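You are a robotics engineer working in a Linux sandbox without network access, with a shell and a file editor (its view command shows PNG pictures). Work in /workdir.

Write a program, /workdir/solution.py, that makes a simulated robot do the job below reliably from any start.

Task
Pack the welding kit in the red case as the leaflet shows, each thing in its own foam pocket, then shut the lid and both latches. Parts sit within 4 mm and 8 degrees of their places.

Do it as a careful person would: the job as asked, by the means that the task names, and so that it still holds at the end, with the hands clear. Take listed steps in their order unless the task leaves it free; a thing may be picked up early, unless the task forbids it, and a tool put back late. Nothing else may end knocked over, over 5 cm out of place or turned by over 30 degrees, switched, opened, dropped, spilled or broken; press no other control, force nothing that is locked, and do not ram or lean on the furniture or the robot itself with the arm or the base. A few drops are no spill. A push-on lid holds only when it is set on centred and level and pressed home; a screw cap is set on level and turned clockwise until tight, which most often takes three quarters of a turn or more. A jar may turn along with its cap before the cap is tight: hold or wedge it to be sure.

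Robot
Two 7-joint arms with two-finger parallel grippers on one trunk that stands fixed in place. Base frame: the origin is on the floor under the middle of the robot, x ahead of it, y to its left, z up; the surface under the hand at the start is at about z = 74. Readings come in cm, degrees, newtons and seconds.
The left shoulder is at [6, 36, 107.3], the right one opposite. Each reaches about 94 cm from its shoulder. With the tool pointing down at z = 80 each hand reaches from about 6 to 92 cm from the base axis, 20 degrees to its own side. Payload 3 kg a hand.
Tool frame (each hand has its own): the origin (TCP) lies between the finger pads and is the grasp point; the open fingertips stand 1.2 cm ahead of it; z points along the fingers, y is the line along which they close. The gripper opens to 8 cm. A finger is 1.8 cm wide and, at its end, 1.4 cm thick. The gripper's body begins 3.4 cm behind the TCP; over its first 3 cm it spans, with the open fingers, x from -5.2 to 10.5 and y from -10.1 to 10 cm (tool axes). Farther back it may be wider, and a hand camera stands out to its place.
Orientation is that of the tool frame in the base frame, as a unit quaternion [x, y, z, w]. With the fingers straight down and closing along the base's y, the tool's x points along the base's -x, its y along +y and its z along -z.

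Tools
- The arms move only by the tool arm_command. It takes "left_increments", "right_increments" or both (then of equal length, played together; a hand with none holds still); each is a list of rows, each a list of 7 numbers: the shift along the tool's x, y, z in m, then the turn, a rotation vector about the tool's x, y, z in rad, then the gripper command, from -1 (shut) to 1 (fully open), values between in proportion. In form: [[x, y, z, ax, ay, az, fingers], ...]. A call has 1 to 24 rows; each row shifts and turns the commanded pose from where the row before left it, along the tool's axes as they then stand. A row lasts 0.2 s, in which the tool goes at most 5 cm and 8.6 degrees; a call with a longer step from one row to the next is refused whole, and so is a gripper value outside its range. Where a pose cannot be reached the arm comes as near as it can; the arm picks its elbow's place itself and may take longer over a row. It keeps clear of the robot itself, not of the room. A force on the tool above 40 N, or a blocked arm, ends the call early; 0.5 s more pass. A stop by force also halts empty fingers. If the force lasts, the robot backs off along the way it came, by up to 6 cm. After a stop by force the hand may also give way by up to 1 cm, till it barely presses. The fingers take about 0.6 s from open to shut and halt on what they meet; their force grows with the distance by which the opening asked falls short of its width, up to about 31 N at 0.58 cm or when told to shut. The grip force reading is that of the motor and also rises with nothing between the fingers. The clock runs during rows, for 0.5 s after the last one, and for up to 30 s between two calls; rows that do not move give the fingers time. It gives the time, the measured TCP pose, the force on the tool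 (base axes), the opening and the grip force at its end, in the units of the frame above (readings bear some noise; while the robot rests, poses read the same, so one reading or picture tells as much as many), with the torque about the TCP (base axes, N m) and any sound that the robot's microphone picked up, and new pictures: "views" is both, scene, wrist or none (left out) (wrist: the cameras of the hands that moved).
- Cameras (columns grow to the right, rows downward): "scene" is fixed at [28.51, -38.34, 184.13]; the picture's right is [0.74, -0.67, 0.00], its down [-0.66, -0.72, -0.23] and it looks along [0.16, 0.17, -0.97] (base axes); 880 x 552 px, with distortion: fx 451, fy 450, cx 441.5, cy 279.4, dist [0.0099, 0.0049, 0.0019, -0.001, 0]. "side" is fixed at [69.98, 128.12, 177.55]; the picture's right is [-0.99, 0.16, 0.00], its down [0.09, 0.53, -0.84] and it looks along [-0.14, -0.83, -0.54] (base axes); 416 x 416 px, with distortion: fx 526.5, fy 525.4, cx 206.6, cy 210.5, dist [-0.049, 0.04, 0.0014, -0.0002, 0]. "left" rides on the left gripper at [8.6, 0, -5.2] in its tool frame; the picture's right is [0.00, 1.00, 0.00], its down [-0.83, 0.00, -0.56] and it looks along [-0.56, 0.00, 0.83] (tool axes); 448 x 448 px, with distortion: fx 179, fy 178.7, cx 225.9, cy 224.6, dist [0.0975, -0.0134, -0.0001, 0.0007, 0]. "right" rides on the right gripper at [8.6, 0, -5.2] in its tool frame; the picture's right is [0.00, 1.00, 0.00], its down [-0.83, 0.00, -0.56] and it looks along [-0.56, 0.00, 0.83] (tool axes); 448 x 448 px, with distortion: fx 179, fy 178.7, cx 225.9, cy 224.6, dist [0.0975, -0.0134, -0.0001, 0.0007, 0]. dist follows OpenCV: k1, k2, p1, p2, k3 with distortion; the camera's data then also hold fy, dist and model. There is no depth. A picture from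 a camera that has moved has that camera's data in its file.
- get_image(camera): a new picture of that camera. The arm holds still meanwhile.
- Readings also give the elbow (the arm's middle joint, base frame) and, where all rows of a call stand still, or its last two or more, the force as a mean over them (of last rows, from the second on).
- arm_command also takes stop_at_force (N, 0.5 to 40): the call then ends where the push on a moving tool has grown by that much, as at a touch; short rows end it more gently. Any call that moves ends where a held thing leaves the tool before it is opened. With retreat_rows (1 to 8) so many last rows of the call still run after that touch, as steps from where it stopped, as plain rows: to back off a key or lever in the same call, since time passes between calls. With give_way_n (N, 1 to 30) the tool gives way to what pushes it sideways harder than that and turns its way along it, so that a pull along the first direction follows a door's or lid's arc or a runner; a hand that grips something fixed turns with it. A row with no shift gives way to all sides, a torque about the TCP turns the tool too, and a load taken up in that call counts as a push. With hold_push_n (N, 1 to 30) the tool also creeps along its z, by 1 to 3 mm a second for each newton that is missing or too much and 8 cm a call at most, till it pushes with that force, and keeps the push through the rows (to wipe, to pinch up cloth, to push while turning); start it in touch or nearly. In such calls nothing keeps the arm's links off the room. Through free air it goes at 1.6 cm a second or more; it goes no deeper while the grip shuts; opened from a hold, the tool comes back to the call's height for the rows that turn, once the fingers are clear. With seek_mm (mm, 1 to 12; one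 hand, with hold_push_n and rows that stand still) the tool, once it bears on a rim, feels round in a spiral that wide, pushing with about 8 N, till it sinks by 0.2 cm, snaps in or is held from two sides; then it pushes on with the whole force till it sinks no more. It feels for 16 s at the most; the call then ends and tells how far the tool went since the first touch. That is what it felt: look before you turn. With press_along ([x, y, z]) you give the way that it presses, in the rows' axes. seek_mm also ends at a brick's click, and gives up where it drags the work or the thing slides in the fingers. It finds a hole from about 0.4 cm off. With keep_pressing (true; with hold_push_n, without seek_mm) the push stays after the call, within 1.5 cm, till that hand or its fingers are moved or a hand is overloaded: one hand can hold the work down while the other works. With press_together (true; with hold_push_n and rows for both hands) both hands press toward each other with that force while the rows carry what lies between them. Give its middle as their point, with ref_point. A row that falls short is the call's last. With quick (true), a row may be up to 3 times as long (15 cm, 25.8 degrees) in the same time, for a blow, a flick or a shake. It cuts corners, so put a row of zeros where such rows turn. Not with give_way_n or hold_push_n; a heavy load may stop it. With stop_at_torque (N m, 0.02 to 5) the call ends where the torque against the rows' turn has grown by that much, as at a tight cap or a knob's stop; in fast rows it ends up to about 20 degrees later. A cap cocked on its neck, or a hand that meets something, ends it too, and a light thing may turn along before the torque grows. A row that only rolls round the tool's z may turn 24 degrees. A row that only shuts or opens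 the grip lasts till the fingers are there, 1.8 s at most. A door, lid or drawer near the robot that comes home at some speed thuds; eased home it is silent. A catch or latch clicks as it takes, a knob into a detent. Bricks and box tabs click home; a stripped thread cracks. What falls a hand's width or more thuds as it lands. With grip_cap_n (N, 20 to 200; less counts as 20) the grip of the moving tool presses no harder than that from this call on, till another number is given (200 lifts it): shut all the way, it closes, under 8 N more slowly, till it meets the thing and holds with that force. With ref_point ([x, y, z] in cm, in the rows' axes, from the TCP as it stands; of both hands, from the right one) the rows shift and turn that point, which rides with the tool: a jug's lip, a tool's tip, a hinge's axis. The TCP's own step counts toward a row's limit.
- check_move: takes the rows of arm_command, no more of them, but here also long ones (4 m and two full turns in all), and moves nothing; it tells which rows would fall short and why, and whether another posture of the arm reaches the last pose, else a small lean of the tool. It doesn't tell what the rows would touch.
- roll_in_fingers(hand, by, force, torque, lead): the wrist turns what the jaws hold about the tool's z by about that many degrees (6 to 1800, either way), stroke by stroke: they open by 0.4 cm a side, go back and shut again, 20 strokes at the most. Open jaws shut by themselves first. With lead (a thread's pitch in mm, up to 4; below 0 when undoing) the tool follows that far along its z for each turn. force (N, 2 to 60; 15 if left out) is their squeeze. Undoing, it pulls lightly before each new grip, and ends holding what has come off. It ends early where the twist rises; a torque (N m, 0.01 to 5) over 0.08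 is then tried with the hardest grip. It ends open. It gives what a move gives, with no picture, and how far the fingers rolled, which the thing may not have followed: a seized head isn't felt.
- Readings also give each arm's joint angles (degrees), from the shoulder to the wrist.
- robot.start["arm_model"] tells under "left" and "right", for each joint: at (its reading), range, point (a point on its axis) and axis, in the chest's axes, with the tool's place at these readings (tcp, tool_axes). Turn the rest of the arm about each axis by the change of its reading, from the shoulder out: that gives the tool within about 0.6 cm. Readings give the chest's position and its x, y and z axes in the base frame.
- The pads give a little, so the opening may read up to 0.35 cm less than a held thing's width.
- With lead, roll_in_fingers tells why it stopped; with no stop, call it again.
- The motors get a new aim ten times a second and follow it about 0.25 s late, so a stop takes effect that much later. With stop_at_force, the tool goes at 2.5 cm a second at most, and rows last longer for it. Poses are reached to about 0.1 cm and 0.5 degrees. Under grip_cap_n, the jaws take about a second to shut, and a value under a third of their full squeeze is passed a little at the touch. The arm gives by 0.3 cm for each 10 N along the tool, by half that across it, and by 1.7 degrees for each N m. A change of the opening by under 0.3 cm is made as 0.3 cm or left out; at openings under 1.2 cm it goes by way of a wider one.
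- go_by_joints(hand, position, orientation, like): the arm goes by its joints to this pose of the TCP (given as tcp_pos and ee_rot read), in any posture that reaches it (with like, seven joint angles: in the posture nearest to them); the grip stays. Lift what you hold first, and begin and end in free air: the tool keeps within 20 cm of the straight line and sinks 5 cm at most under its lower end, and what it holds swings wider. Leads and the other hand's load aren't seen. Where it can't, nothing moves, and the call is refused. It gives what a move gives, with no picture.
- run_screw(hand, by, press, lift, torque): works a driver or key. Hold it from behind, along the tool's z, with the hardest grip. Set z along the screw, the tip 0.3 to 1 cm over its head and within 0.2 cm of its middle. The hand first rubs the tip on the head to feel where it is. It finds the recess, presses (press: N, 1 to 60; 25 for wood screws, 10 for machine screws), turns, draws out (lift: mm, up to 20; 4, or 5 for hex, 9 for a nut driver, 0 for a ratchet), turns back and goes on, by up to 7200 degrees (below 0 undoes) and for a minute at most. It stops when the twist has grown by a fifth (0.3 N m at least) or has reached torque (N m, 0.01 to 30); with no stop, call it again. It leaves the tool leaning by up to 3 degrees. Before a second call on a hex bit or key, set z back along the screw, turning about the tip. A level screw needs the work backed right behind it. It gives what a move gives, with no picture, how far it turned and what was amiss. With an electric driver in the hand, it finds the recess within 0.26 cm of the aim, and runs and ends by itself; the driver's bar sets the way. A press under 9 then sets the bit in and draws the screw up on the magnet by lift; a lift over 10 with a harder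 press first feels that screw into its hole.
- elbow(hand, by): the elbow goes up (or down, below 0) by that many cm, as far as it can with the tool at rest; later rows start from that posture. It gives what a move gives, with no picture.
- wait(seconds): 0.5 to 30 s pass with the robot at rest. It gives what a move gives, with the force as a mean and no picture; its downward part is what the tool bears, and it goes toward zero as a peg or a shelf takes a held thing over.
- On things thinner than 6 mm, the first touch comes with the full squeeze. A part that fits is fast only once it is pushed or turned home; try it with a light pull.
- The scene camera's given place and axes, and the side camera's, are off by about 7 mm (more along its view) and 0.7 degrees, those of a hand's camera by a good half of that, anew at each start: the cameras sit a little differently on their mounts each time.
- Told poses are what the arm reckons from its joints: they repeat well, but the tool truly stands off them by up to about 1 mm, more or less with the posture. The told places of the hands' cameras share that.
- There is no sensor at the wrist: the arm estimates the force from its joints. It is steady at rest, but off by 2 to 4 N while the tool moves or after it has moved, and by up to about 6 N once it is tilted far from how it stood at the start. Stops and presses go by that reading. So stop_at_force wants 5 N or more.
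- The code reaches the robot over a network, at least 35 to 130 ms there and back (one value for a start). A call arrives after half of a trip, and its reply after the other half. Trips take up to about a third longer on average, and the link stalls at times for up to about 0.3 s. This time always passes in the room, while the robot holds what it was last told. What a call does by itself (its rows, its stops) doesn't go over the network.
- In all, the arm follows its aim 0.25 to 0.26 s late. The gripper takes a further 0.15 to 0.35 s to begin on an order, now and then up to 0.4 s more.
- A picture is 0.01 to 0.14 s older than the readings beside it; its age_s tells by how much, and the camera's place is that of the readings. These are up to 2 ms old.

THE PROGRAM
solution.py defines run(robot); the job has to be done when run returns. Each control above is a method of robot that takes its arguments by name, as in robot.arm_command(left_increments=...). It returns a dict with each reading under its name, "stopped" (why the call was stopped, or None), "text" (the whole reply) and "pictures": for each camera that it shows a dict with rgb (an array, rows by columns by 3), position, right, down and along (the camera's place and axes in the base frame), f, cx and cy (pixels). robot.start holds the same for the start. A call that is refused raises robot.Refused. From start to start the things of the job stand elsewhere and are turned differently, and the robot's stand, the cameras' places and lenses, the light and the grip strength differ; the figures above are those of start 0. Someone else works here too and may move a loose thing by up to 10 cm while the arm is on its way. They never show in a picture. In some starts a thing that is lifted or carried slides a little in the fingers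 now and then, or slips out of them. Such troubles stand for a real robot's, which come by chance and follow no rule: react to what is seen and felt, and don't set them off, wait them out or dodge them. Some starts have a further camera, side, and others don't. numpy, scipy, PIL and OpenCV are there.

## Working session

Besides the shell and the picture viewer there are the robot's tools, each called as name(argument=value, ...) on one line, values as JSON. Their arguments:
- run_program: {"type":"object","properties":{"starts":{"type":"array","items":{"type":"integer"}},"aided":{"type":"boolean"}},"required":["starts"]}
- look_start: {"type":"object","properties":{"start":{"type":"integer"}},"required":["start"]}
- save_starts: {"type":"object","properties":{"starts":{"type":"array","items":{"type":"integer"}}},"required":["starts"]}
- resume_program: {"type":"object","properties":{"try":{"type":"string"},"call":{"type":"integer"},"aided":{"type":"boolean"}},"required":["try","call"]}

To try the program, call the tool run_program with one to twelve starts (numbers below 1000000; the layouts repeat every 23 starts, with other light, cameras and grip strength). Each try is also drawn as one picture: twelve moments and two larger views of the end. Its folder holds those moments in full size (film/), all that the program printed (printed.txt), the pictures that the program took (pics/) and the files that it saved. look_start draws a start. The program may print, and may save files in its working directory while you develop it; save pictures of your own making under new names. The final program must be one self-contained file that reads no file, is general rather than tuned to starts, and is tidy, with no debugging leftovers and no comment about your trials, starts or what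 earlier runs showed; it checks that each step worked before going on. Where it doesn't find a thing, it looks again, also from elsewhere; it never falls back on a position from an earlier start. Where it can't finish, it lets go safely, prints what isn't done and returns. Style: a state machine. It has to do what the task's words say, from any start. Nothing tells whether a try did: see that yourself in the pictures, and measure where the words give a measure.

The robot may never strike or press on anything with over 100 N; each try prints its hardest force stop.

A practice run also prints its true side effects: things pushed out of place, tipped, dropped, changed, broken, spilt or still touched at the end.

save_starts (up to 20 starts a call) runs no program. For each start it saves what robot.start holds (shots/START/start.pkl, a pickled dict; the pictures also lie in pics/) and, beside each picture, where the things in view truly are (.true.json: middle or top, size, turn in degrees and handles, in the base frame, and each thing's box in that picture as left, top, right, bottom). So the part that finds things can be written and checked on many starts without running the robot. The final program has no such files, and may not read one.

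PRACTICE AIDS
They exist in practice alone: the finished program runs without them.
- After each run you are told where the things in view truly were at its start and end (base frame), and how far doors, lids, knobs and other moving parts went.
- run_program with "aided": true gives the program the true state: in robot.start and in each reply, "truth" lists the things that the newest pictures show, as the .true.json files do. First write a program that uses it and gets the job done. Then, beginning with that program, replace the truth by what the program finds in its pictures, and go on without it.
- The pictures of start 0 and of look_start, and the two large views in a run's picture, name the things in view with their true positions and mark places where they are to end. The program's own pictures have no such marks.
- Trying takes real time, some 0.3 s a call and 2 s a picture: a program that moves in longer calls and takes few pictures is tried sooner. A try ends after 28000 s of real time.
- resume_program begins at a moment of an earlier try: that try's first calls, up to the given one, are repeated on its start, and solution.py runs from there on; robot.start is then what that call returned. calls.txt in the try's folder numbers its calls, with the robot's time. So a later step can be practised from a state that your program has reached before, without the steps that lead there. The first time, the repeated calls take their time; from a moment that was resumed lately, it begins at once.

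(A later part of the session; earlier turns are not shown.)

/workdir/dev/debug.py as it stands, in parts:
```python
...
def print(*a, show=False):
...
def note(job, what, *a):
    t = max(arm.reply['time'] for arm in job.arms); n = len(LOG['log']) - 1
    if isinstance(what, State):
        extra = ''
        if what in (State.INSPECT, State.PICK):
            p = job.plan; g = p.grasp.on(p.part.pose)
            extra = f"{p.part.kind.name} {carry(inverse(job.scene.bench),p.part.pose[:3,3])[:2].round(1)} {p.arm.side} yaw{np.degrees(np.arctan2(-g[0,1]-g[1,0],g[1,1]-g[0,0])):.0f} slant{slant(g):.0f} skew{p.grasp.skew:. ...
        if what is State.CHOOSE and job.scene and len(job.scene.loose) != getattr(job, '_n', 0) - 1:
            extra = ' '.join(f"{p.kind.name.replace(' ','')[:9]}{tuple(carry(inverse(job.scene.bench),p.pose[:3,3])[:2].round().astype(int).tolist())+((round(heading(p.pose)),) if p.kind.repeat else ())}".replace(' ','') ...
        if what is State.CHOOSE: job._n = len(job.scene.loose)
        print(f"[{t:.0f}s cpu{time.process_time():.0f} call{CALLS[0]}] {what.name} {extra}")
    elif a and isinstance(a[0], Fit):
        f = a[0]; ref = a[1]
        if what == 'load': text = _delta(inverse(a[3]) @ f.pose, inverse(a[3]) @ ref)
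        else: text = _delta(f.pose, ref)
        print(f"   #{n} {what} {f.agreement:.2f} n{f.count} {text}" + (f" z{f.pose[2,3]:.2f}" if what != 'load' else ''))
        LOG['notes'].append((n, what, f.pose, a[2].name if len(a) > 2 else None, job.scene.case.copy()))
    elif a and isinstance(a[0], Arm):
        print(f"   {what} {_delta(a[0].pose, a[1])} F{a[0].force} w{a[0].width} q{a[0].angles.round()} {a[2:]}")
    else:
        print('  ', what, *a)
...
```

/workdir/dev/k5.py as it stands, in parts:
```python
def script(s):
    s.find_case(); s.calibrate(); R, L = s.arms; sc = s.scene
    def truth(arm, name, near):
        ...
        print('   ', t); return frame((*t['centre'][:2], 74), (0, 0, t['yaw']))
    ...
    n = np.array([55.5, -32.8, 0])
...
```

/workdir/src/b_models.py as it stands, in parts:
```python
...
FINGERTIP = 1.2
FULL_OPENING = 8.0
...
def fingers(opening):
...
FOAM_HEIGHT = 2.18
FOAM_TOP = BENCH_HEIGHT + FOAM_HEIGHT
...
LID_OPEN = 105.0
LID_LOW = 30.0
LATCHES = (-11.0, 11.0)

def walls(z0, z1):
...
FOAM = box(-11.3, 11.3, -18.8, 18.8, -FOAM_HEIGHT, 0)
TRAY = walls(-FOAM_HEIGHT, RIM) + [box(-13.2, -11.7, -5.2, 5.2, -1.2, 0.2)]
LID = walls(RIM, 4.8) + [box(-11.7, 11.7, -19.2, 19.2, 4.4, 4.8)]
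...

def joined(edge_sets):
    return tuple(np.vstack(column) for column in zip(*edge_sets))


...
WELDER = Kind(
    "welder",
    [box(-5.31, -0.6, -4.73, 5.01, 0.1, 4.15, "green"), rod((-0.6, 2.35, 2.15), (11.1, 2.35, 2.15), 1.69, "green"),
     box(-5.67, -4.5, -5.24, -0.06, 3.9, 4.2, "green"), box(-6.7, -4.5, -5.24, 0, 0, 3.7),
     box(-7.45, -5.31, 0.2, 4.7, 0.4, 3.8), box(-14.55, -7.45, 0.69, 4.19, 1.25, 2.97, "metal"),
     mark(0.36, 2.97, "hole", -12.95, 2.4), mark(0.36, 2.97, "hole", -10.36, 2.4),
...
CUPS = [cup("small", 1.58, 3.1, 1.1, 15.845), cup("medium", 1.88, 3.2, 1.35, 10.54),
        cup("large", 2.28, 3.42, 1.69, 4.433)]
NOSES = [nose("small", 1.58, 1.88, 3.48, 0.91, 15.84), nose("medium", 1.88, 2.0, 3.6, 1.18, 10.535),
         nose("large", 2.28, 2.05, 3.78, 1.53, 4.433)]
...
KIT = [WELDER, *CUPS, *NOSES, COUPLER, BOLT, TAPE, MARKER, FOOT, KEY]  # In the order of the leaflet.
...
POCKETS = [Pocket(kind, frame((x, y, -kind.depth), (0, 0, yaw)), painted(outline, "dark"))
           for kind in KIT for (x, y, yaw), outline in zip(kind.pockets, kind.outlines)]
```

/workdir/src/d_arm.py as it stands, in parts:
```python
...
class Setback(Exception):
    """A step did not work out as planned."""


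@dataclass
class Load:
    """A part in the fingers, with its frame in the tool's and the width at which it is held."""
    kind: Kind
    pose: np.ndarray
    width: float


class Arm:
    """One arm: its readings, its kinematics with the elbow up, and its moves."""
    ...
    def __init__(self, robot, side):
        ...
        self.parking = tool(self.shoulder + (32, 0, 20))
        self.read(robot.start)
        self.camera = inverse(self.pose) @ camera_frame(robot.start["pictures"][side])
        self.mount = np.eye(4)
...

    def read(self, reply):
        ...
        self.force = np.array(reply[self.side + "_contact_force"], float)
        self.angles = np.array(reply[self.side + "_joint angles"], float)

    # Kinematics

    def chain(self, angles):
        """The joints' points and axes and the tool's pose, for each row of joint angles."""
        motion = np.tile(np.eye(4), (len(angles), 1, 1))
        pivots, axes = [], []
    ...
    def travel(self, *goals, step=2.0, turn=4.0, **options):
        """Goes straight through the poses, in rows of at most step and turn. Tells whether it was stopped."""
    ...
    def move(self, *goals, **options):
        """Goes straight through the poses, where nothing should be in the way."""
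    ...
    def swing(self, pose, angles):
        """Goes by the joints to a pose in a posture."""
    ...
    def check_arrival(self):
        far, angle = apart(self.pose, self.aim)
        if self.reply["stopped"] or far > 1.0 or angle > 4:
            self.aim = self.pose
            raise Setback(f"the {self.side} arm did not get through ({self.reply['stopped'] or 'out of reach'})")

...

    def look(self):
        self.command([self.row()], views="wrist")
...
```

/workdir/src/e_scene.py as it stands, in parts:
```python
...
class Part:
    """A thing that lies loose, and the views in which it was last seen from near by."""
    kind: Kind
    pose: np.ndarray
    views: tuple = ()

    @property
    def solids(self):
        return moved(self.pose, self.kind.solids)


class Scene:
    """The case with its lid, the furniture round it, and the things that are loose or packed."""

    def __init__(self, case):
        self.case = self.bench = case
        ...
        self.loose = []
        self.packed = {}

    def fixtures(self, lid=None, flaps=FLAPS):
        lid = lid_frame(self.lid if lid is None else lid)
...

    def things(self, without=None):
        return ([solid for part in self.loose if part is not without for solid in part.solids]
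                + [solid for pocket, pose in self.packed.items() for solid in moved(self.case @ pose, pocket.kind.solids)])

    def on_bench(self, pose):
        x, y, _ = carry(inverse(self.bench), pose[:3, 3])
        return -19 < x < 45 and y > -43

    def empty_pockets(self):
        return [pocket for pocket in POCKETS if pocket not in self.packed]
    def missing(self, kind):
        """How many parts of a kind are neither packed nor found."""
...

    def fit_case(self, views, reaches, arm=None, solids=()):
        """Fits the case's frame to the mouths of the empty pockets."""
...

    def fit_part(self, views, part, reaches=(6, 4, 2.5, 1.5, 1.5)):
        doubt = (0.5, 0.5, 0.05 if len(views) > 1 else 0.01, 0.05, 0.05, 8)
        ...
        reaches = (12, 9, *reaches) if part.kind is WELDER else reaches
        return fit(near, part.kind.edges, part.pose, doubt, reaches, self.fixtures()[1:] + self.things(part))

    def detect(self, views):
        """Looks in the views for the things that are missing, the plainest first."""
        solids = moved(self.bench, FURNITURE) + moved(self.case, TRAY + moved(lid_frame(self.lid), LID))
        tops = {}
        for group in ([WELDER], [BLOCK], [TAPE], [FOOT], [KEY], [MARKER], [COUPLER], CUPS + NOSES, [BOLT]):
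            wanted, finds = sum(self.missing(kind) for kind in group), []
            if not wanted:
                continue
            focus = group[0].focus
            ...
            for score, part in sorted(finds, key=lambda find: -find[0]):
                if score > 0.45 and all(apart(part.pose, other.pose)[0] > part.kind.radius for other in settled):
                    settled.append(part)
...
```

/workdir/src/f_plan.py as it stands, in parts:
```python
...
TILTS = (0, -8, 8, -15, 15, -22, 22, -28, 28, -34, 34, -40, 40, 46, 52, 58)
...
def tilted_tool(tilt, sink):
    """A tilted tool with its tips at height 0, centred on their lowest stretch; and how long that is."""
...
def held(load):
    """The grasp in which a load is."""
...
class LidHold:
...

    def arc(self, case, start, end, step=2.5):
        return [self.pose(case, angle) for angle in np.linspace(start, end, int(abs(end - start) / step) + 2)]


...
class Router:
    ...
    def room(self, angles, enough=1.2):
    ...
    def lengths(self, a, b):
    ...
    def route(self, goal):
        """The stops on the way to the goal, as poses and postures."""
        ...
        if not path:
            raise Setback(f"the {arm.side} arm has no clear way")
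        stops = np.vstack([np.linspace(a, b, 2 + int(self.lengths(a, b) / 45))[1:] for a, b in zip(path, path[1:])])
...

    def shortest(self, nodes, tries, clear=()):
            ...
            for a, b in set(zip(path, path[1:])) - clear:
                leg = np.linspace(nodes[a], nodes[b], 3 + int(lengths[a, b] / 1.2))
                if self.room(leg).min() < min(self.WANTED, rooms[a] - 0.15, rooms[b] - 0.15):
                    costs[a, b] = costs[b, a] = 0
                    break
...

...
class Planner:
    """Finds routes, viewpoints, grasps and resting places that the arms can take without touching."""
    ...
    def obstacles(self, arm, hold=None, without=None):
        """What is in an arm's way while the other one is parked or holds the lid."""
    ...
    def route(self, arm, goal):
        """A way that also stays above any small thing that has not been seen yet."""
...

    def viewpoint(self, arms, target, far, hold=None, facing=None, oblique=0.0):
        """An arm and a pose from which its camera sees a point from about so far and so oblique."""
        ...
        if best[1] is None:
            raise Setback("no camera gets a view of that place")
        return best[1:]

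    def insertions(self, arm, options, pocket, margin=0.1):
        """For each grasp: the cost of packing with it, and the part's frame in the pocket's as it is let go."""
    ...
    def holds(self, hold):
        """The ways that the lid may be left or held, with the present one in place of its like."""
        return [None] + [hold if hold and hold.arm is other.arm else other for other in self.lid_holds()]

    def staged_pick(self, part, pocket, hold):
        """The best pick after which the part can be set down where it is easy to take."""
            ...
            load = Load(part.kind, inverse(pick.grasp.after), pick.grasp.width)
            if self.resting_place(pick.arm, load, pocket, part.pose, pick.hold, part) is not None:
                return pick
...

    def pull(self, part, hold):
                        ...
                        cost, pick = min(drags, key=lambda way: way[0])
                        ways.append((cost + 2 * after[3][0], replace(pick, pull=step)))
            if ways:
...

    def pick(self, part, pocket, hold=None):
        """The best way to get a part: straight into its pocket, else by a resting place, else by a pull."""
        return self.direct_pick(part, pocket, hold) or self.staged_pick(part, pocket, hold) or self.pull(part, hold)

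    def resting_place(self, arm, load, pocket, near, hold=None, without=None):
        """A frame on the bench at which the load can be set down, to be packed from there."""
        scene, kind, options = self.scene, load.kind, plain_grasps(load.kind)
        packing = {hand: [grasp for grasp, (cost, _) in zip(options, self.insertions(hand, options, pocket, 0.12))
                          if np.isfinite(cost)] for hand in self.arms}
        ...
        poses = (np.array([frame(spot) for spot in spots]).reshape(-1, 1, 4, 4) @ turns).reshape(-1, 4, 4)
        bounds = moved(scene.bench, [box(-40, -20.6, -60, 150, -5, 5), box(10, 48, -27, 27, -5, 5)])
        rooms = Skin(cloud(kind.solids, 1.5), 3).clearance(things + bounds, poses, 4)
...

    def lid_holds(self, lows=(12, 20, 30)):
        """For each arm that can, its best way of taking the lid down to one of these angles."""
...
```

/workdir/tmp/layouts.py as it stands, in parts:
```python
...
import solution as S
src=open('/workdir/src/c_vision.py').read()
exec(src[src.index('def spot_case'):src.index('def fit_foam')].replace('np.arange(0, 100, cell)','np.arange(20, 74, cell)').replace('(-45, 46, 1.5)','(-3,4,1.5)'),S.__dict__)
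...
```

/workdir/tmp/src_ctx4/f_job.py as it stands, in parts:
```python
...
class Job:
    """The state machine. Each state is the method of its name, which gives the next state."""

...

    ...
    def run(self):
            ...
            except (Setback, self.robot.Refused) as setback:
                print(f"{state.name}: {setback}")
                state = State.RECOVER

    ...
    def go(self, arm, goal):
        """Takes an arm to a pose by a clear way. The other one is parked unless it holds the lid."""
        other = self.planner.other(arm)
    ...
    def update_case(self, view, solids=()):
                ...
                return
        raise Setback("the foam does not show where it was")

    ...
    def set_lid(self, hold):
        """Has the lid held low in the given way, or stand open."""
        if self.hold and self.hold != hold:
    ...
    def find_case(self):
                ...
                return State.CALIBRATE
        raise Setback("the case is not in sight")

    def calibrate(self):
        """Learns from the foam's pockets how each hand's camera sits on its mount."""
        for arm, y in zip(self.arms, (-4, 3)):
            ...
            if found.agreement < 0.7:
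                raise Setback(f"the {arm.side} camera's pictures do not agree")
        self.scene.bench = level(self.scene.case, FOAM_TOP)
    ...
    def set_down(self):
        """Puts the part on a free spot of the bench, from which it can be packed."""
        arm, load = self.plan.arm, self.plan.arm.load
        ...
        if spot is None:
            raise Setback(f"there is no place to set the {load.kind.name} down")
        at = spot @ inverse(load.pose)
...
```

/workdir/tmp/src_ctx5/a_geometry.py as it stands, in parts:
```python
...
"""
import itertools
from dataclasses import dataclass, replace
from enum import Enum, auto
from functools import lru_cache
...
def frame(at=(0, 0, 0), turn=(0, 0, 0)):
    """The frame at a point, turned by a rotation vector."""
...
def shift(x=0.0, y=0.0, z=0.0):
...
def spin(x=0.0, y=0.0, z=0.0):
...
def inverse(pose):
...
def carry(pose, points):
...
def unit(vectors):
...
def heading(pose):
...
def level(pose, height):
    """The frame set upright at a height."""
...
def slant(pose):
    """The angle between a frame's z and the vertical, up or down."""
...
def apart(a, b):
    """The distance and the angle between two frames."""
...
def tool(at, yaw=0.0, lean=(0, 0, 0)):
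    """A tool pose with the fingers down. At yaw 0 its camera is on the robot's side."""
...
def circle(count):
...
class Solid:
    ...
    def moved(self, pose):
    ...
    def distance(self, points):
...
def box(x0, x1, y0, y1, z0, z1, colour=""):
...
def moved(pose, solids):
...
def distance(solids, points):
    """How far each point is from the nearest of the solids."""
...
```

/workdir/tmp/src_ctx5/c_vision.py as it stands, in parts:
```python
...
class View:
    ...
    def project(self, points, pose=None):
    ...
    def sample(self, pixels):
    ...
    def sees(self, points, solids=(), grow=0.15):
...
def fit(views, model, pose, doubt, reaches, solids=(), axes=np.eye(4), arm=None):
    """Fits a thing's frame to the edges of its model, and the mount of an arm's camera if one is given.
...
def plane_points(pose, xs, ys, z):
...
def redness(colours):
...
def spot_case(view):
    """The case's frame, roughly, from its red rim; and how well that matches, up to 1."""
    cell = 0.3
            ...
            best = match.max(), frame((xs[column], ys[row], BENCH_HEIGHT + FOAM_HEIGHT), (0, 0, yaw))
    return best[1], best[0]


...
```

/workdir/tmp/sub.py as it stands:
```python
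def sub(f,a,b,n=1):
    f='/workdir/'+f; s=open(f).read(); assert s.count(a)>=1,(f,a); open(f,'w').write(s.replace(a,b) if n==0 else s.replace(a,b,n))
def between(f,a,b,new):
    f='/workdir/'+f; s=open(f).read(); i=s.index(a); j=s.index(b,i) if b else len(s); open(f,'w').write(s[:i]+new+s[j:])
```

```bash
cd /workdir; cat > src/g_job.py <<'E'


# ---------------------------------------------------------------------------- the job

class State(Enum):
    FIND_CASE = auto()
    CALIBRATE = auto()
    SURVEY = auto()
    CHOOSE = auto()
    SEARCH = auto()
    INSPECT = auto()
    PULL = auto()
    PICK = auto()
    SET_DOWN = auto()
    INSERT = auto()
    CHECK = auto()
    PRESS = auto()
    REVIEW = auto()
    SHUT = auto()
    LATCH = auto()
    RECOVER = auto()
    FINISH = auto()


class Job:
    """The state machine. Each state is the method of its name, which gives the next state."""

    BENCH_POINTS = [(-17, -34), (-2, -33), (14, -33), (29, -35), (-18, -14), (-18, 6),
                    (-17, 27), (-16, 45), (-1, 46), (0, 28), (14, 28), (16, 43), (31, 37)]
    POINTS_BEHIND_LID = [(24, -16), (24, 0), (24, 16)]
    PECKS = [(0, 0, 0), *0.1 * circle(6), *0.2 * circle(8)]
    PATIENCE = {State.CHOOSE: 40, State.SEARCH: 8, State.RECOVER: 10, State.PRESS: 6, State.SHUT: 4, State.LATCH: 7}

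    def __init__(self, robot):
        self.robot = robot
        self.arms = [Arm(robot, "right"), Arm(robot, "left")]
        self.scene = self.planner = None
        self.hold = self.plan = None
        self.doubtful = None
        self.lost_at = None
        self.unlatched = list(LATCHES)
        self.resume = State.FIND_CASE
        self.visits = Counter()
        self.most_packed = 0

    def run(self):
        state = State.FIND_CASE
        while state is not State.FINISH and self.visits[state] < self.PATIENCE.get(state, 30):
            note(self, state)
            self.visits[state] += 1
            try:
                state = getattr(self, state.name.lower())()
            except (Setback, self.robot.Refused) as setback:
                print(f"{state.name}: {setback}")
                state = State.RECOVER
        self.finish()

    @property
    def pocket(self):
        return self.scene.empty_pockets()[0]

    # Moves and looks that several states share

    def go(self, arm, goal):
        """Takes an arm to a pose by a clear way. The other one is parked unless it holds the lid."""
        other = self.planner.other(arm)
        if not (self.hold and self.hold.arm is other):
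            self.park(other)
        for pose, angles in self.planner.route(arm, goal):
            arm.swing(pose, angles)

    def park(self, arm):
        if apart(arm.aim, arm.parking)[0] > 1:
            for pose, angles in self.planner.route(arm, arm.parking):
                arm.swing(pose, angles)

    def free_arms(self):
        return [arm for arm in self.arms if not arm.load and not (self.hold and self.hold.arm is arm)]

    def look_at(self, arms, target, far, **wishes):
        arm, pose = self.planner.viewpoint(arms, target, far, self.hold, **wishes)
        self.go(arm, pose)
        if arm.opening < FULL_OPENING:
            arm.grip(FULL_OPENING)
        return arm.look()

    def scan(self, points, far=21, **wishes):
        """Looks at as many of these points of the bench as can be seen, for the things that are missing."""
        views = []
        for point in points:
            try:
                views.append(self.look_at(self.free_arms(), carry(self.scene.bench, (*point, -FOAM_HEIGHT)),
                                          far, **wishes))
            except NoWay as reason:
                note(self, "no look", point, reason)
        self.scene.detect(views)

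    def scan_behind_lid(self, kinds, far=20, oblique=15):
        for hold in self.planner.holds(self.hold)[1:]:
            if any(self.scene.missing(kind) for kind in kinds):
                self.set_lid(hold)
                self.scan(self.POINTS_BEHIND_LID, far, oblique=oblique)

    def update_case(self, view, solids=()):
        for reaches in ((3, 2, 1.5, 1.5), (9, 6, 4, 3, 2, 1.5)):
            found = self.scene.fit_case([view], reaches, solids=solids)
            note(self, "case", found, self.scene.case)
            if found.agreement > 0.6 and found.count > 20:
                self.scene.case = found.pose
                return
        raise Setback("the foam does not show where it was")

    def take_lid(self, hold):
        """Pinches a latch of the lid by its edges."""
        arm, scene = hold.arm, self.scene
        if scene.lid == LID_OPEN:
            self.update_case(self.look_at([arm], carry(scene.case, (-3, hold.latch / 2, 0)), 18))
        else:
            self.park(arm)
        pinch = hold.pose(scene.case, scene.lid)
        arm.grip(5.5)
        self.go(arm, pinch @ shift(z=-4))
        arm.move(pinch, stop_at_force=10)
        arm.grip(0, 20)
        self.hold = hold
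        self.swing_lid(scene.lid)

    def swing_lid(self, angle):
        self.hold.arm.move(*self.hold.arc(self.scene.case, self.scene.lid, angle), step=1.5)
        self.scene.lid = angle
        if not self.hold.firm:
            raise Setback("the latch is not between the fingers")

    def leave_lid(self):
        arm, self.hold = self.hold.arm, None
        arm.grip(5.5)
        arm.move(arm.aim @ shift(z=-5))

    def set_lid(self, hold):
        """Has the lid held low in the given way, or stand open."""
        if not self.hold and self.scene.lid < LID_OPEN:
            self.take_lid(self.planner.shutting_hold())
        if self.hold and self.hold != hold:
            self.park(self.planner.other(self.hold.arm))
            self.swing_lid(LID_OPEN - 1)
            self.scene.lid = LID_OPEN
            self.leave_lid()
        if hold and not self.hold:
            self.take_lid(hold)
            self.swing_lid(hold.low)

    def lose(self, part, views):
        """Forgets a part that is not where it was thought to be, and looks for it in the views."""
        self.scene.forget(part)
        self.lost_at = part.pose[:3, 3]
        self.scene.detect(views)
        return State.CHOOSE

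    def approach(self):
        """Brings the fingers over the chosen part and fits it once more. Tells whether it is still there."""
        arm, part = self.plan.arm, self.plan.part
        arm.grip(self.plan.opening)
        self.go(arm, self.plan.grasp.way(part.pose)[2])
        views = [view for view in part.views if view.arm is arm] + [arm.look()]
        found = self.scene.fit_part(views, part, (4, 2.5, 1.5, 1.5))
        note(self, "hover", found, part.pose, part.kind)
        if not part.kind.repeat:
            found.pose[:3, :3] = part.pose[:3, :3]
        part.views = ()
        last = self.scene.fit_part(views[-1:], Part(part.kind, found.pose), (1.5,))
        note(self, "last", last, found.pose, part.kind)
        if last.count > 15 and last.agreement < 0.35 or apart(found.pose, part.pose)[0] > 0.6:
            return False
        part.pose = found.pose
        return True

    def fit_load(self, arm, view, doubt, reaches=(5, 3, 2, 1.5)):
        """Fits the frame of the load in the tool's. The doubt's axes are level, with y across the fingers."""
        axes = spin(z=heading(arm.pose @ spin(z=90)) - 90)
        found = fit([view], arm.load.kind.edges, arm.pose @ arm.load.pose, doubt, reaches, axes=axes)
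        note(self, "load", found, arm.pose @ arm.load.pose, arm.load.kind, axes)
        return replace(found, pose=inverse(arm.pose) @ found.pose)

    def follow_slide(self, arm, view):
        """Notices whether the load has slid in the fingers."""
        load = arm.load
        now = self.fit_load(arm, view, (0.01,) * 6, (1.5,))
        if now.agreement < load.agreement - 0.15:
            slid = self.fit_load(arm, view, (0.1, 0.02, 0.4, 0.2, 6, 1), (16, 10, 6, 3, 2, 1.5))
            if slid.agreement > now.agreement + 0.15:
                load.pose, load.agreement = slid.pose, slid.agreement

    def sits_well(self, pocket, views):
        """Whether the views show a packed part down in its pocket."""
        seat = self.scene.case @ self.scene.packed[pocket]
        found = self.scene.fit_packed(views, pocket)
        note(self, "check", found, seat, pocket.kind)
        return found.agreement > 0.55 and found.pose[2, 3] - seat[2, 3] < 0.25 and slant(found.pose) < 4

    # The states

    def find_case(self):
        for arm in self.arms:
            arm.move(shift(z=max(0.0, 122 - arm.aim[2, 3])) @ arm.aim, arm.parking, step=4)
        arm = self.arms[0]
        for at in ((40, -18, 120), (48, -28, 122), (36, -5, 118)):
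            arm.move(tool(at) @ spin(y=10), step=4)
            view = arm.look()
            scene = Scene(spot_case(view))
            found = scene.fit_case([view], (5, 4, 3, 2, 1.5))
            note(self, "spot", found, scene.case)
            if found.agreement > 0.6:
                self.scene = Scene(level(found.pose, FOAM_TOP))
                self.planner = Planner(self.scene, self.arms)
                return State.CALIBRATE
        raise Setback("the case is not in sight")

    def calibrate(self):
        """Learns from the foam's pockets how each hand's camera sits on its mount."""
        self.resume = State.CALIBRATE
        for arm, y in zip(self.arms, (-4, 3)):
            views = []
            for far, yaw, oblique in ((30, 0, 10), (21, 80, 10), (16, 0, 34), (15, 0, 0), (20, -80, 10), (15, -80, 34)):
                views.append(self.look_at([arm], carry(self.scene.case, (-3, y, 0)), far,
                                          facing=tool((0, 0, 0), yaw), oblique=oblique))
                found = self.scene.fit_case(views, (8, 6, 4, 3, 2, 1.5), arm)
                self.scene.case = found.pose
            note(self, "calibrate", found, self.scene.case)
            if found.agreement < 0.7:
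                raise Setback(f"the {arm.side} camera's pictures do not agree")
        self.scene.bench = level(self.scene.case, FOAM_TOP)
        return State.SURVEY

    def survey(self):
        self.resume = State.SURVEY
        self.set_lid(None)
        self.scan(self.BENCH_POINTS)
        self.resume = State.CHOOSE
        self.scan_behind_lid(KIT)
        return State.CHOOSE

    def choose(self):
        """Plans how to get a part for the leaflet's next pocket, if need be by first moving a neighbour away."""
        scene, planner = self.scene, self.planner
        if not scene.empty_pockets():
            return State.REVIEW
        kind = self.pocket.kind
        parts = sorted((part for part in scene.loose if part.kind is kind), key=lambda part: (
            not part.views, not part.staged, scene.behind_lid(part) != bool(self.hold)))
        plans = itertools.chain((planner.pick(part, self.pocket, self.hold) for part in parts),
                                (planner.clear_up(part, self.hold) for part in parts if not scene.missing(kind)))
        self.plan = next(filter(None, plans), None)
        if self.plan:
            self.set_lid(self.plan.hold)
            if not self.plan.part.views:
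                return State.INSPECT
            return State.PICK if self.plan.pull is None else State.PULL
        if scene.missing(kind):
            return State.SEARCH
        for part in parts:
            scene.forget(part)
        raise Setback(f"the {kind.name} cannot be reached")

    def search(self):
        """Looks for the next part: round where it went missing, behind the lid and all over the bench."""
        scene, kind, turn = self.scene, self.pocket.kind, self.visits[State.SEARCH]
        lost_at, self.lost_at = self.lost_at, None
        if lost_at is not None:
            middle = carry(inverse(scene.bench), lost_at)[:2]
            self.scan([middle], 22)
            if scene.missing(kind):
                self.scan(middle + 8 * circle(4)[:, :2], 17)
            return State.CHOOSE
        if turn % 3 == 0:
            scene.mistakes.clear()
        if self.hold:
            self.scan_behind_lid([kind], 16, 10 * (turn % 4))
        if scene.missing(kind):
            self.set_lid(None)
            self.scan(self.BENCH_POINTS + self.planner.chance.uniform(-4, 4, 2), 18, oblique=10 * (turn % 3))
            self.scan_behind_lid([kind], 16, 10 * (turn % 4))
        return State.CHOOSE

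    def inspect(self):
        """Looks at the chosen part from near by, to see that it is there and is what it seemed."""
        arm, part, views = self.plan.arm, self.plan.part, []
        for oblique in (0, 30):
            views.append(self.look_at([arm], carry(part.pose, (*part.kind.grips[0].at[:2], part.kind.height / 2)),
                                      10 + 0.8 * part.kind.radius, facing=part.pose @ self.plan.grasp.before,
                                      oblique=oblique))
            kind, found = self.scene.identify(views[-1:], part)
            note(self, "inspect", found, part.pose, kind)
            if found.agreement > 0.45:
                break
        else:
            return self.lose(part, views)
        same = kind is part.kind and apart(found.pose, part.pose)[0] < 0.3
        self.scene.confirm(part, kind, found.pose, views[-1:])
        return State.PICK if same and self.plan.direct else State.CHOOSE

    def pull(self):
        """Draws a part out of a tight place by pressing on it."""
        arm, part = self.plan.arm, self.plan.part
        if not self.approach():
            return State.INSPECT
        at, lifted, hover = self.plan.grasp.way(part.pose)
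        arm.move(hover, lifted, step=0.5, stop_at_force=8)
        arm.move(at, step=0.1)
        arm.travel(shift(*self.plan.pull) @ at, step=0.3, stop_at_force=15)
        part.pose = shift(*(arm.pose - at)[:2, 3]) @ part.pose
        arm.move(*self.plan.grasp.way(part.pose)[1:], step=0.5)
        return State.CHOOSE

    def pick(self):
        arm, part, grasp = self.plan.arm, self.plan.part, self.plan.grasp
        if not self.approach():
            return State.INSPECT
        at, lifted, hover = grasp.way(part.pose)
        arm.move(hover, lifted, at, step=0.5, stop_at_force=8)
        in_tool = inverse(arm.pose) @ at @ inverse(grasp.after)
        arm.grip(0)
        if not grasp.width - 0.45 < arm.width < grasp.span + 0.25:
            closed = arm.width
            arm.grip(self.plan.opening)
            arm.move(lifted, hover, step=1)
            raise Setback(f"the fingers closed to {closed} cm on the {part.kind.name}")
        self.scene.loose.remove(part)
        arm.load = Load(part.kind, shift(y=-(in_tool @ grasp.after)[1, 3]) @ in_tool, arm.width)
        turn = 0.1 if not part.kind.repeat else 2 if grasp.plain else 8
        found = self.fit_load(arm, arm.look(), (0.02 if grasp.plain else 0.3, 0.1, 0.05, 0.3, 0.1, turn))
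        arm.load.pose, arm.load.agreement = found.pose, found.agreement
        arm.move(lifted, hover, step=1)
        return State.INSERT if self.plan.direct else State.SET_DOWN

    def set_down(self):
        """Puts the part on a free spot of the bench, from which it can be packed."""
        arm = self.plan.arm
        load = arm.load
        spot = self.planner.resting_place(arm, load, arm.pose, self.hold)
        if spot is None and self.hold:
            self.set_lid(None)
            spot = self.planner.resting_place(arm, load, arm.pose)
        if spot is None:
            raise Setback(f"there is no place to set the {load.kind.name} down")
        self.go(arm, held(load).way(spot)[2])
        self.follow_slide(arm, arm.look())
        at, lifted, hover = held(load).way(spot)
        arm.move(hover, lifted, step=0.5, stop_at_force=8)
        arm.travel(shift(z=-0.1) @ at, step=0.05, stop_at_force=5)
        note(self, "set", arm, at)
        self.scene.loose.append(Part(load.kind, spot, staged=True))
        arm.release(0.8)
        arm.move(lifted, hover, step=1)
        return State.CHOOSE

    def insert(self):
        """Lowers the part into its pocket. If it meets the foam, it looks again and then feels round."""
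        arm, scene, pocket = self.plan.arm, self.scene, self.pocket
        load, depth = arm.load, pocket.kind.depth
        cost, seat = self.planner.insertions(arm, [held(load)], pocket, 0)[0]
        if np.isinf(cost):
            return State.SET_DOWN
        low, high = seat[2, 3], depth + Planner.PLACE_HOVER

        def over(height, aside=(0, 0, 0)):
            return shift(*aside[:2], height - low) @ scene.case @ pocket.pose @ seat @ inverse(load.pose)

        self.set_lid(None)
        self.go(arm, over(high))
        for pecks in (self.PECKS[:1], self.PECKS):
            view = arm.look()
            self.follow_slide(arm, view)
            self.update_case(view, moved(arm.pose @ load.pose, load.kind.solids))
            arm.move(over(high), over(depth + 0.4), step=1, stop_at_force=10)
            for aside in pecks:
                arm.move(over(depth + 0.25, aside), step=0.3)
                stopped = arm.travel(over(low or -0.2, aside), step=0.08, stop_at_force=6)
                note(self, "down", arm, over(0), stopped, low)
                if arm.pose[2, 3] - over(0)[2, 3] < max(low + 0.12, depth - 0.5):
                    arm.release(Planner.RELEASE)
                    scene.packed[pocket] = pocket.pose @ spin(z=heading(seat))
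                    self.doubtful = pocket
                    arm.move(shift(z=high - low) @ arm.aim, step=1)
                    return State.CHECK
                arm.move(over(depth + 0.25, aside), step=0.3)
            arm.move(over(high), step=1)
        print(f"INSERT: the {pocket.kind.name} does not go in")
        return State.SET_DOWN

    def check(self):
        pocket, arm = self.doubtful, self.plan.arm
        if not (self.sits_well(pocket, [arm.look()]) or self.sits_well(pocket, [self.look_at(
                [arm], carry(self.scene.case @ pocket.pose, (0, 0, 2)), 11 + 0.8 * pocket.kind.radius, oblique=20)])):
            return State.PRESS
        return self.accept()

    def accept(self):
        self.doubtful = None
        if len(self.scene.packed) > self.most_packed:
            self.most_packed = len(self.scene.packed)
            self.visits.clear()
            self.planner.whim = 0.0
        return State.CHOOSE

    def press(self):
        """Presses a doubtful part down and feels how high it stands. If that is wrong, it is to be packed anew."""
        scene, pocket = self.scene, self.doubtful
        if pocket.kind is WELDER:
            return self.accept()
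        arm, on_top, opening = self.planner.touch(pocket)
        arm.grip(opening)
        self.go(arm, shift(z=4) @ on_top)
        arm.travel(shift(z=2) @ on_top, step=0.5, stop_at_force=6)
        arm.travel(shift(z=-0.3) @ on_top, step=0.08, stop_at_force=8)
        proud = arm.pose[2, 3] - on_top[2, 3]
        note(self, "proud", proud)
        arm.move(shift(z=4) @ on_top, step=1)
        if abs(proud) < 0.22:
            return self.accept()
        seat, self.doubtful = scene.case @ scene.packed.pop(pocket), None
        if proud > 0:
            scene.loose.append(Part(pocket.kind, shift(z=max(proud, pocket.kind.depth / 2)) @ seat))
        return State.CHOOSE

    def review(self):
        """Makes sure that everything is still in its pocket."""
        self.set_lid(None)
        views = [self.look_at(self.arms, carry(self.scene.case, (-1, y, 0)), 19, oblique=10) for y in (11, 0, -11)]
        self.update_case(views[1])
        for pocket in POCKETS:
            if not self.sits_well(pocket, views) and pocket not in self.visits:
                self.visits[pocket] += 1
                self.doubtful = pocket
                return State.PRESS
        return State.SHUT

    def shut(self):
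        hold, scene = self.planner.shutting_hold(), self.scene
        self.take_lid(hold)
        self.swing_lid(6)
        hold.arm.travel(hold.pose(scene.case, 1.5), step=0.15, stop_at_force=8)
        gap = hold.arm.pose[2, 3] - hold.pose(scene.case, 2)[2, 3]
        note(self, "gap", gap)
        if gap > 0.6:
            raise Setback("the lid does not go all the way down")
        scene.lid = 0
        self.resume = State.LATCH
        self.leave_lid()
        return State.LATCH

    def latch(self):
        """Folds a latch down with the shut fingertips until it clicks."""
        arm, arc, way = self.planner.latch_push(self.unlatched[0])
        arm.grip(0)
        self.go(arm, shift(z=4) @ arc[0])
        arm.sounds = ""
        arm.travel(*arc, step=0.4, stop_at_force=20)
        if "click" not in arm.sounds:
            arm.travel(shift(*way * 0.3 * self.visits[State.LATCH]) @ arc[-1], step=0.1, stop_at_force=12)
        clicked = "click" in arm.sounds
        arm.move(shift(*-2 * way) @ arm.aim, shift(*-2 * way + (0, 0, 8)) @ arm.aim)
        self.unlatched = self.unlatched[1:] + ([] if clicked else self.unlatched[:1])
        return State.LATCH if self.unlatched else State.FINISH

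    def recover(self):
        """Takes stock of what the hands hold, backs them off, and looks again at the case and its lid."""
        if not self.planner:
            return self.resume
        scene = self.scene
        self.planner.whim += 1.0
        if self.hold and not self.hold.firm:
            self.leave_lid()
        elif self.hold:
            scene.lid = self.hold.angle(scene.case)
            self.park(self.planner.other(self.hold.arm))
            self.swing_lid(self.hold.low or 20)
        for arm in self.arms:
            if arm.load and not arm.holds_load:
                self.lost_at, arm.load = arm.pose[:3, 3], None
            if not (self.hold and self.hold.arm is arm):
                arm.travel(self.planner.retreat(arm), step=0.5, stop_at_force=10)
        if not self.hold and self.resume is State.CHOOSE:
            view = self.look_at(self.free_arms(), carry(scene.case, (-2, 0, 0)), 28, oblique=15)
            scene.lid = 0 if scene.shows_lid_shut(view) else LID_OPEN
            if scene.lid:
                self.update_case(view)
        if any(arm.load for arm in self.arms):
            return State.SET_DOWN
        return State.PRESS if self.doubtful else self.resume

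    def finish(self):
        """Lets go of whatever is held, takes the hands away and says what is not done."""
        steps = [self.set_down] if any(arm.load for arm in self.arms) else []
        steps += [lambda: self.set_lid(None)] if self.hold else []
        for step in steps + [lambda arm=arm: self.park(arm) for arm in self.arms if self.planner]:
            try:
                step()
            except (Setback, self.robot.Refused) as setback:
                print(f"FINISH: {setback}")
        undone = [f"pack the {pocket.kind.name}" for pocket in (self.scene.empty_pockets() if self.scene else POCKETS)]
        undone += ["shut the lid"] * (self.resume is not State.LATCH) + ["close a latch"] * len(self.unlatched)
        print("Not done: " + ", ".join(undone) if undone else "The kit is packed, the lid shut and both latches closed.")


def run(robot):
    Job(robot).run()
E
cd tmp; python3 - <<'E'
from sub import *
sub('src/a_geometry.py',"import itertools\n","import itertools\nfrom collections import Counter\n")
f='src/c_vision.py'
sub(f,'''"""The case's frame, roughly, from its red rim; and how well that matches, up to 1."""''','''"""The case's frame, roughly, from its red rim."""''')
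sub(f,"    return best[1], best[0]\n","    return best[1]\n")
f='src/d_arm.py'
sub(f,'''    """A step did not work out as planned."""
''','''    """A step did not work out as planned."""


class NoWay(Setback):
    """No move could be planned."""
''')
sub(f,'''    """A part in the fingers, with its frame in the tool's and the width at which it is held."""
    kind: Kind
    pose: np.ndarray
    width: float
''','''    """A part in the fingers: its frame in the tool's, its width, and how well the camera saw it there."""
    kind: Kind
    pose: np.ndarray
    width: float
    agreement: float = 0.0
''')
sub(f,"        self.read(robot.start)\n","        self.sounds = \"\"\n        self.read(robot.start)\n")
sub(f,'''        self.angles = np.array(reply[self.side + "_joint angles"], float)
''','''        self.angles = np.array(reply[self.side + "_joint angles"], float)
        self.sounds += "".join(line for line in reply["text"].splitlines() if "heard" in line)

    @property
    def holds_load(self):
        return self.width > self.load.width - min(0.8, 0.6 * self.load.width)
''')
sub(f,'''        if self.reply["stopped"] or far > 1.0 or angle > 4:
            self.aim = self.pose
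''','''        if self.load and not self.holds_load:
            raise Setback(f"the {self.load.kind.name} has slipped out of the fingers")
        if self.reply["stopped"] or far > 1.0 or angle > 4:
            self.aim = self.pose
''')
sub(f,'''    def look(self):''','''    def release(self, gap):
        self.grip(self.load.width + gap + 0.2)
        self.load = None

    def look(self):''')
f='src/e_scene.py'
sub(f,'''    """A thing that lies loose, and the views in which it was last seen from near by."""
    kind: Kind
    pose: np.ndarray
    views: tuple = ()
''','''    """A thing that lies loose, the views in which it was last seen from near by, and whether it was put there."""
    kind: Kind
    pose: np.ndarray
    views: tuple = ()
    staged: bool = False
''')
sub(f,"        self.packed = {}\n","        self.packed = {}\n        self.mistakes = []\n")
sub(f,'''    def things(self, without=None):
        return ([solid for part in self.loose if part is not without for solid in part.solids]
                + [solid for pocket, pose in self.packed.items() for solid in moved(self.case @ pose, pocket.kind.solids)])
''','''    def things(self, without=None):
        """The loose and the packed things, leaving out one part or pocket."""
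        packed = [moved(self.case @ pose, pocket.kind.solids) for pocket, pose in self.packed.items() if pocket is not without]
        return sum([part.solids for part in self.loose if part is not without] + packed, [])

    def behind_lid(self, part):
        x, y, _ = carry(inverse(self.case), part.pose[:3, 3])
        return bool(x > 12 and abs(y) < 24)
''')
between(f,"    def fit_case(","    def fit_part(",'''    def forget(self, part):
        self.loose.remove(part)
        self.mistakes.append(part)

    def confirm(self, part, kind, pose, views):
        """Takes over what a near look has shown. Another part that was taken for this one is forgotten."""
        part.kind, part.pose, part.views = kind, pose, views
        if self.missing(kind) < 0:
            others = [other for other in self.loose if other.kind is kind and other is not part]
            self.loose.remove(others[0] if others else part)

    def fit_case(self, views, reaches, arm=None, solids=()):
        """Fits the case's frame to the mouths of the empty pockets, or to the parts once all are in."""
        mouths = [pocket.edges for pocket in self.empty_pockets()]

        def edges(eye):
            return joined(mouths or [carry_edges(pose, pocket.kind.edges(carry(inverse(pose), eye)))
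                                     for pocket, pose in self.packed.items()])

        doubt = (1, 1, 0.003, 0.02, 0.02, 2) if arm else (1, 1, 0.08, 0.08, 0.08, 2)
        solids = moved(self.case, TRAY) + list(solids) + (self.things() if mouths else moved(self.case, [SUNK_FOAM]))
        return fit(views, edges, level(self.case, FOAM_TOP), doubt, reaches, solids, arm=arm)

    def shows_lid_shut(self, view):
        points = plane_points(self.case, np.arange(-9, 10), np.arange(-16, 17), 4.8)
        return redness(view.sample(view.project(points)))[view.sees(points)].mean() > 0.5

    def fit_packed(self, views, pocket):
        return fit(views, pocket.kind.edges, self.case @ self.packed[pocket], (0.05, 0.05, 0.3, 2, 2, 1), (5, 3, 2, 1.5),
                   self.things(pocket) + moved(self.case, TRAY + [SUNK_FOAM]))

    def identify(self, views, part):
        """The kind that fits a part best, of those that it may be taken for, and its fit."""
        fits = {}
        for kind in CUPS + NOSES if part.kind in CUPS + NOSES else [part.kind]:
            fits[kind] = self.fit_part(views, Part(kind, part.pose), (9, 6, 4, 2.5, 1.5), part)
        return max(fits.items(), key=lambda item: item[1].agreement + 0.05 * (item[0] is part.kind))

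''')
sub(f,"def fit_part(self, views, part, reaches=(6, 4, 2.5, 1.5, 1.5)):","def fit_part(self, views, part, reaches, without=None):")
sub(f,"self.things(part))","self.things(without or part))")
sub(f,'''        tops = {}
''','''        tops = {}
''')
sub(f,"            if not wanted:\n","            if not wanted or not views:\n")
sub(f,'''                if score > 0.45 and all(apart(part.pose, other.pose)[0] > part.kind.radius for other in settled):''',
'''                mistaken = any(other.kind is part.kind and apart(part.pose, other.pose)[0] < 0.6 for other in self.mistakes)
                if score > 0.45 and not mistaken and all(
                        apart(part.pose, other.pose)[0] > part.kind.radius for other in settled):''')
sub('src/g_job.py',"last = self.scene.fit_part(views[-1:], Part(part.kind, found.pose), (1.5,))","last = self.scene.fit_part(views[-1:], Part(part.kind, found.pose), (1.5,), part)")
f='src/a_geometry.py'
sub(f,"TRAY = walls(","SUNK_FOAM = box(-11.3, 11.3, -18.8, 18.8, -FOAM_HEIGHT, -0.15)\nTRAY = walls(")
sub(f,"LID_LOW = 30.0\n","")
sub(f,"def joined(edge_sets):",'''def carry_edges(pose, edges):
    points, along, out, contrast = edges
    return carry(pose, points), along @ pose[:3, :3].T, out @ pose[:3, :3].T, contrast


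def joined(edge_sets):''')
f='src/f_plan.py'
sub(f,'''    def arc(self, case, start''','''    @property
    def firm(self):
        return abs(self.arm.width - 3.0) < 0.4

    def angle(self, case):
        """The lid's angle, from where the hand is."""
        return min(np.arange(LID_OPEN), key=lambda angle: apart(self.pose(case, angle), self.arm.pose)[0])

    def arc(self, case, start''')
sub(f,'''            raise Setback(f"the {arm.side} arm has no clear way")''','''            raise NoWay(f"the {arm.side} arm has no clear way")''')
sub(f,'''raise Setback("no camera gets''','''raise NoWay("no camera gets''')
sub(f,'''                leg = np.linspace(nodes[a], nodes[b], 3 + int(lengths[a, b] / 1.2))
                if self.room(leg).min() < min(self.WANTED, rooms[a] - 0.15, rooms[b] - 0.15):
''','''                gone = np.linspace(0, lengths[a, b], 3 + int(lengths[a, b] / 1.2))
                needed = [np.maximum(rooms[end] - 0.15, np.minimum(0.1, rooms[end] - 0.15 + 0.1 * way))
                          for end, way in ((a, gone), (b, gone[::-1]))]
                if (self.room(np.linspace(nodes[a], nodes[b], len(gone))) < np.minimum(self.WANTED, np.min(needed, 0))).any():
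''')
sub(f,'''    def viewpoint(self''','''    def retreat(self, arm):
        """The roomiest pose a little way up or back from where an arm has stopped."""
        back = -unit(arm.pose[:3, 2] * (1, 1, 0))
        poses = [shift(*(back * far + (0, 0, up))) @ arm.pose for far, up in ((0, 3), (2, 2), (3, 0), (0, 1), (0, 0))]
        solids = self.scene.fixtures() + self.scene.things() + self.other(arm).solids()
        return poses[arm.room(poses, solids, arm.width, arm.load).argmax()]

    def viewpoint(self''')
sub(f,'''        return [None] + [hold if hold and hold.arm is other.arm else other for other in self.lid_holds()]
''','''        present = [hold] if hold else []
        return [None] + present + [other for other in self.lid_holds() if not hold or other.arm is not hold.arm]
''')
sub(f,'''"""The ways that the lid may be left or held, with the present one in place of its like."""''','''"""The lid left open, held as it is now, and held by any other arm."""''')
sub(f,"def staged_pick(self, part, pocket, hold):","def staged_pick(self, part, hold):")
sub(f,"self.resting_place(pick.arm, load, pocket, part.pose, pick.hold, part)","self.resting_place(pick.arm, load, part.pose, pick.hold, part)")
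sub(f,"self.staged_pick(part, pocket, hold) or","self.staged_pick(part, hold) or")
sub(f,"ways.append((cost + 2 * after[3][0], replace(pick, pull=step)))","ways.append((cost + 2 * after[3][0], replace(pick, opening=0, pull=step)))")
sub(f,'''    def resting_place(self, arm, load, pocket, near, hold=None, without=None):''','''    def clear_up(self, part, hold):
        """A pick that takes a near neighbour of a part away."""
        gaps = {other: distance(other.solids, carry(part.pose, part.kind.shell)).min()
                for other in self.scene.loose if other is not part and other.kind.grips}
        near = sorted((other for other in gaps if gaps[other] < 5), key=gaps.get)
        return next(filter(None, (self.staged_pick(other, hold) for other in near)), None)

    def resting_place(self, arm, load, near, hold=None, without=None):''')
sub(f,'''        packing = {hand:''','''        pocket = next(pocket for pocket in scene.empty_pockets() if pocket.kind is kind)
        packing = {hand:''')
sub(f,"[box(-40, -20.6, -60, 150, -5, 5), box(10, 48, -27, 27, -5, 5)]","[box(-40, -20.6, -60, 150, -5, 5), box(10, 48, -27, 27, -5, 5), box(-40, 48, 46, 90, -5, 5)]")
open('/workdir/'+f,'a').write('''
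    def shutting_hold(self):
        holds = self.lid_holds((0,))
        if not holds:
            raise NoWay("no arm can take the lid all the way down")
        return holds[int(self.whim) % len(holds)]

    def touch(self, pocket):
        """An arm, a pose and an opening with which the fingertips rest on top of a packed part."""
        kind, seat = pocket.kind, self.scene.case @ self.scene.packed[pocket]
        grip = kind.grips[0]
        top, opening = kind.tops[0] if kind.tops else (0, 0, kind.height), max(0.0, grip.width - 2)
        poses = np.array([seat @ frame(top, (0, 0, yaw)) @ tilted_tool(tilt, 0.05)[0]
                          for tilt in TILTS[:9] for yaw in grip.yaws])
        ways = []
        for arm in self.arms:
            solids = self.obstacles(arm, None, pocket)
            good = np.all([arm.room(shift(z=up) @ poses, solids, opening) > 0.05 for up in (0, 4)], axis=0)
            ways += [(slant(pose) + 0.1 * apart(pose, arm.aim)[0], arm, pose) for pose in poses[good]]
        if not ways:
            raise NoWay(f"the packed {kind.name} cannot be touched")
        return *min(ways, key=lambda way: way[0])[1:], opening

    def latch_push(self, latch):
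        """An arm, the poses through which its shut fingertips fold a latch down, and the way that they push last."""
        case = self.scene.case
        arc = [np.add((-12.9, latch, 3.1), carry(spin(y=-angle), (-3.5, 0, 0.15))) for angle in range(-10, 91, 10)]
        arc += [arc[-1] + (0.3, 0, 0)]
        corners = np.array([(x, y, FINGERTIP) for x in (-0.9, 0.9) for y in (-1.4, 1.4)])
        leans = itertools.product((0, -20, 20, -35, 35), (-15, -4, -30))
        for (aside, back), yaw, arm in itertools.product(leans, (0, 90, 270, 180), self.arms):
            hand = spin(y=back) @ tool((0, 0, 0), yaw, (aside, 0, 0))
            tips = carry(hand, corners)
            lead = tips @ (1, 0, -1)
            poses = [case @ shift(*(point - tips[lead > lead.max() - 0.1].mean(0))) @ hand for point in arc]
            solids = self.scene.fixtures(0, []) + self.other(arm).solids(self.other(arm).parking)
            if arm.room(poses + [shift(-2, 0, 8) @ poses[-1]], solids, 0).min() > 0.1:
                return arm, poses, case[:3, 0]
        raise NoWay("no arm reaches the latch")
''')
between('dev/debug.py',"        if what in (State.INSPECT","        if what is State.CHOOSE and job.scene",'''        if what in (State.INSPECT, State.PICK, State.PULL):
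            p = job.plan; g = p.part.pose @ p.grasp.before
            extra = f"{p.part.kind.name} {carry(inverse(job.scene.bench),p.part.pose[:3,3])[:2].round(1)} {p.arm.side} yaw{np.degrees(np.arctan2(-g[0,1]-g[1,0],g[1,1]-g[0,0])):.0f} slant{slant(g):.0f} skew{apart(p.grasp.before,p.grasp.after)[1]:.0f} open{p.opening:.1f} lid{job.scene.lid} {'direct' if p.direct else ''} {'' if p.pull is None else p.pull}"
''')
sub('dev/debug.py',"if what == 'load': text","if what == 'load': text")
E
cd ..; ./build.sh dev/debug.py; python3 -c "import solution"; python3 - <<'E'
import pickle; s=pickle.load(open('/workdir/shots/3/start.pkl','rb')); print(s.keys()); print(s['text'][:300])
E
```

```text
dict_keys(['stopped', 'text', 'time', 'left_tcp_pos', 'left_ee_rot', 'left_contact_force', 'left_ft_torque', 'left_width', 'left_gripper_force', 'left_joint angles', 'left_elbow', 'right_tcp_pos', 'right_ee_rot', 'right_contact_force', 'right_ft_torque', 'right_width', 'right_gripper_force', 'right_joint angles', 'right_elbow', 'chest position', 'chest axes', 'head pan, tilt', 'pictures', 'arm_model'])
time: 0.0
left_tcp_pos: [65.93, 15.75, 98.25]
left_ee_rot: [0.0, 1.0, 0.0, 0.0]
left_contact_force: [0.0, 0.0, 0.0]
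left_ft_torque: [0.0, 0.0, 0.0]
left_width: 8.0
left_gripper_force: 0.0
left_joint angles: [16.6, 19.5, 2.3, 105.7, -0.9, 54.9, 19.2]
left_elbow: [23.5, 30.51, 134.28]
right_tcp_pos: [Traceback (most recent call last):
  File "<stdin>", line 120, in <module>
  File "/workdir/tmp/sub.py", line 2, in sub
    f='/workdir/'+f; s=open(f).read(); assert s.count(a)>=1,(f,a); open(f,'w').write(s.replace(a,b) if n==0 else s.replace(a,b,n))
                                              ^^^^^^^^^^^^^
AssertionError: ('/workdir/src/a_geometry.py', 'TRAY = walls(')
```

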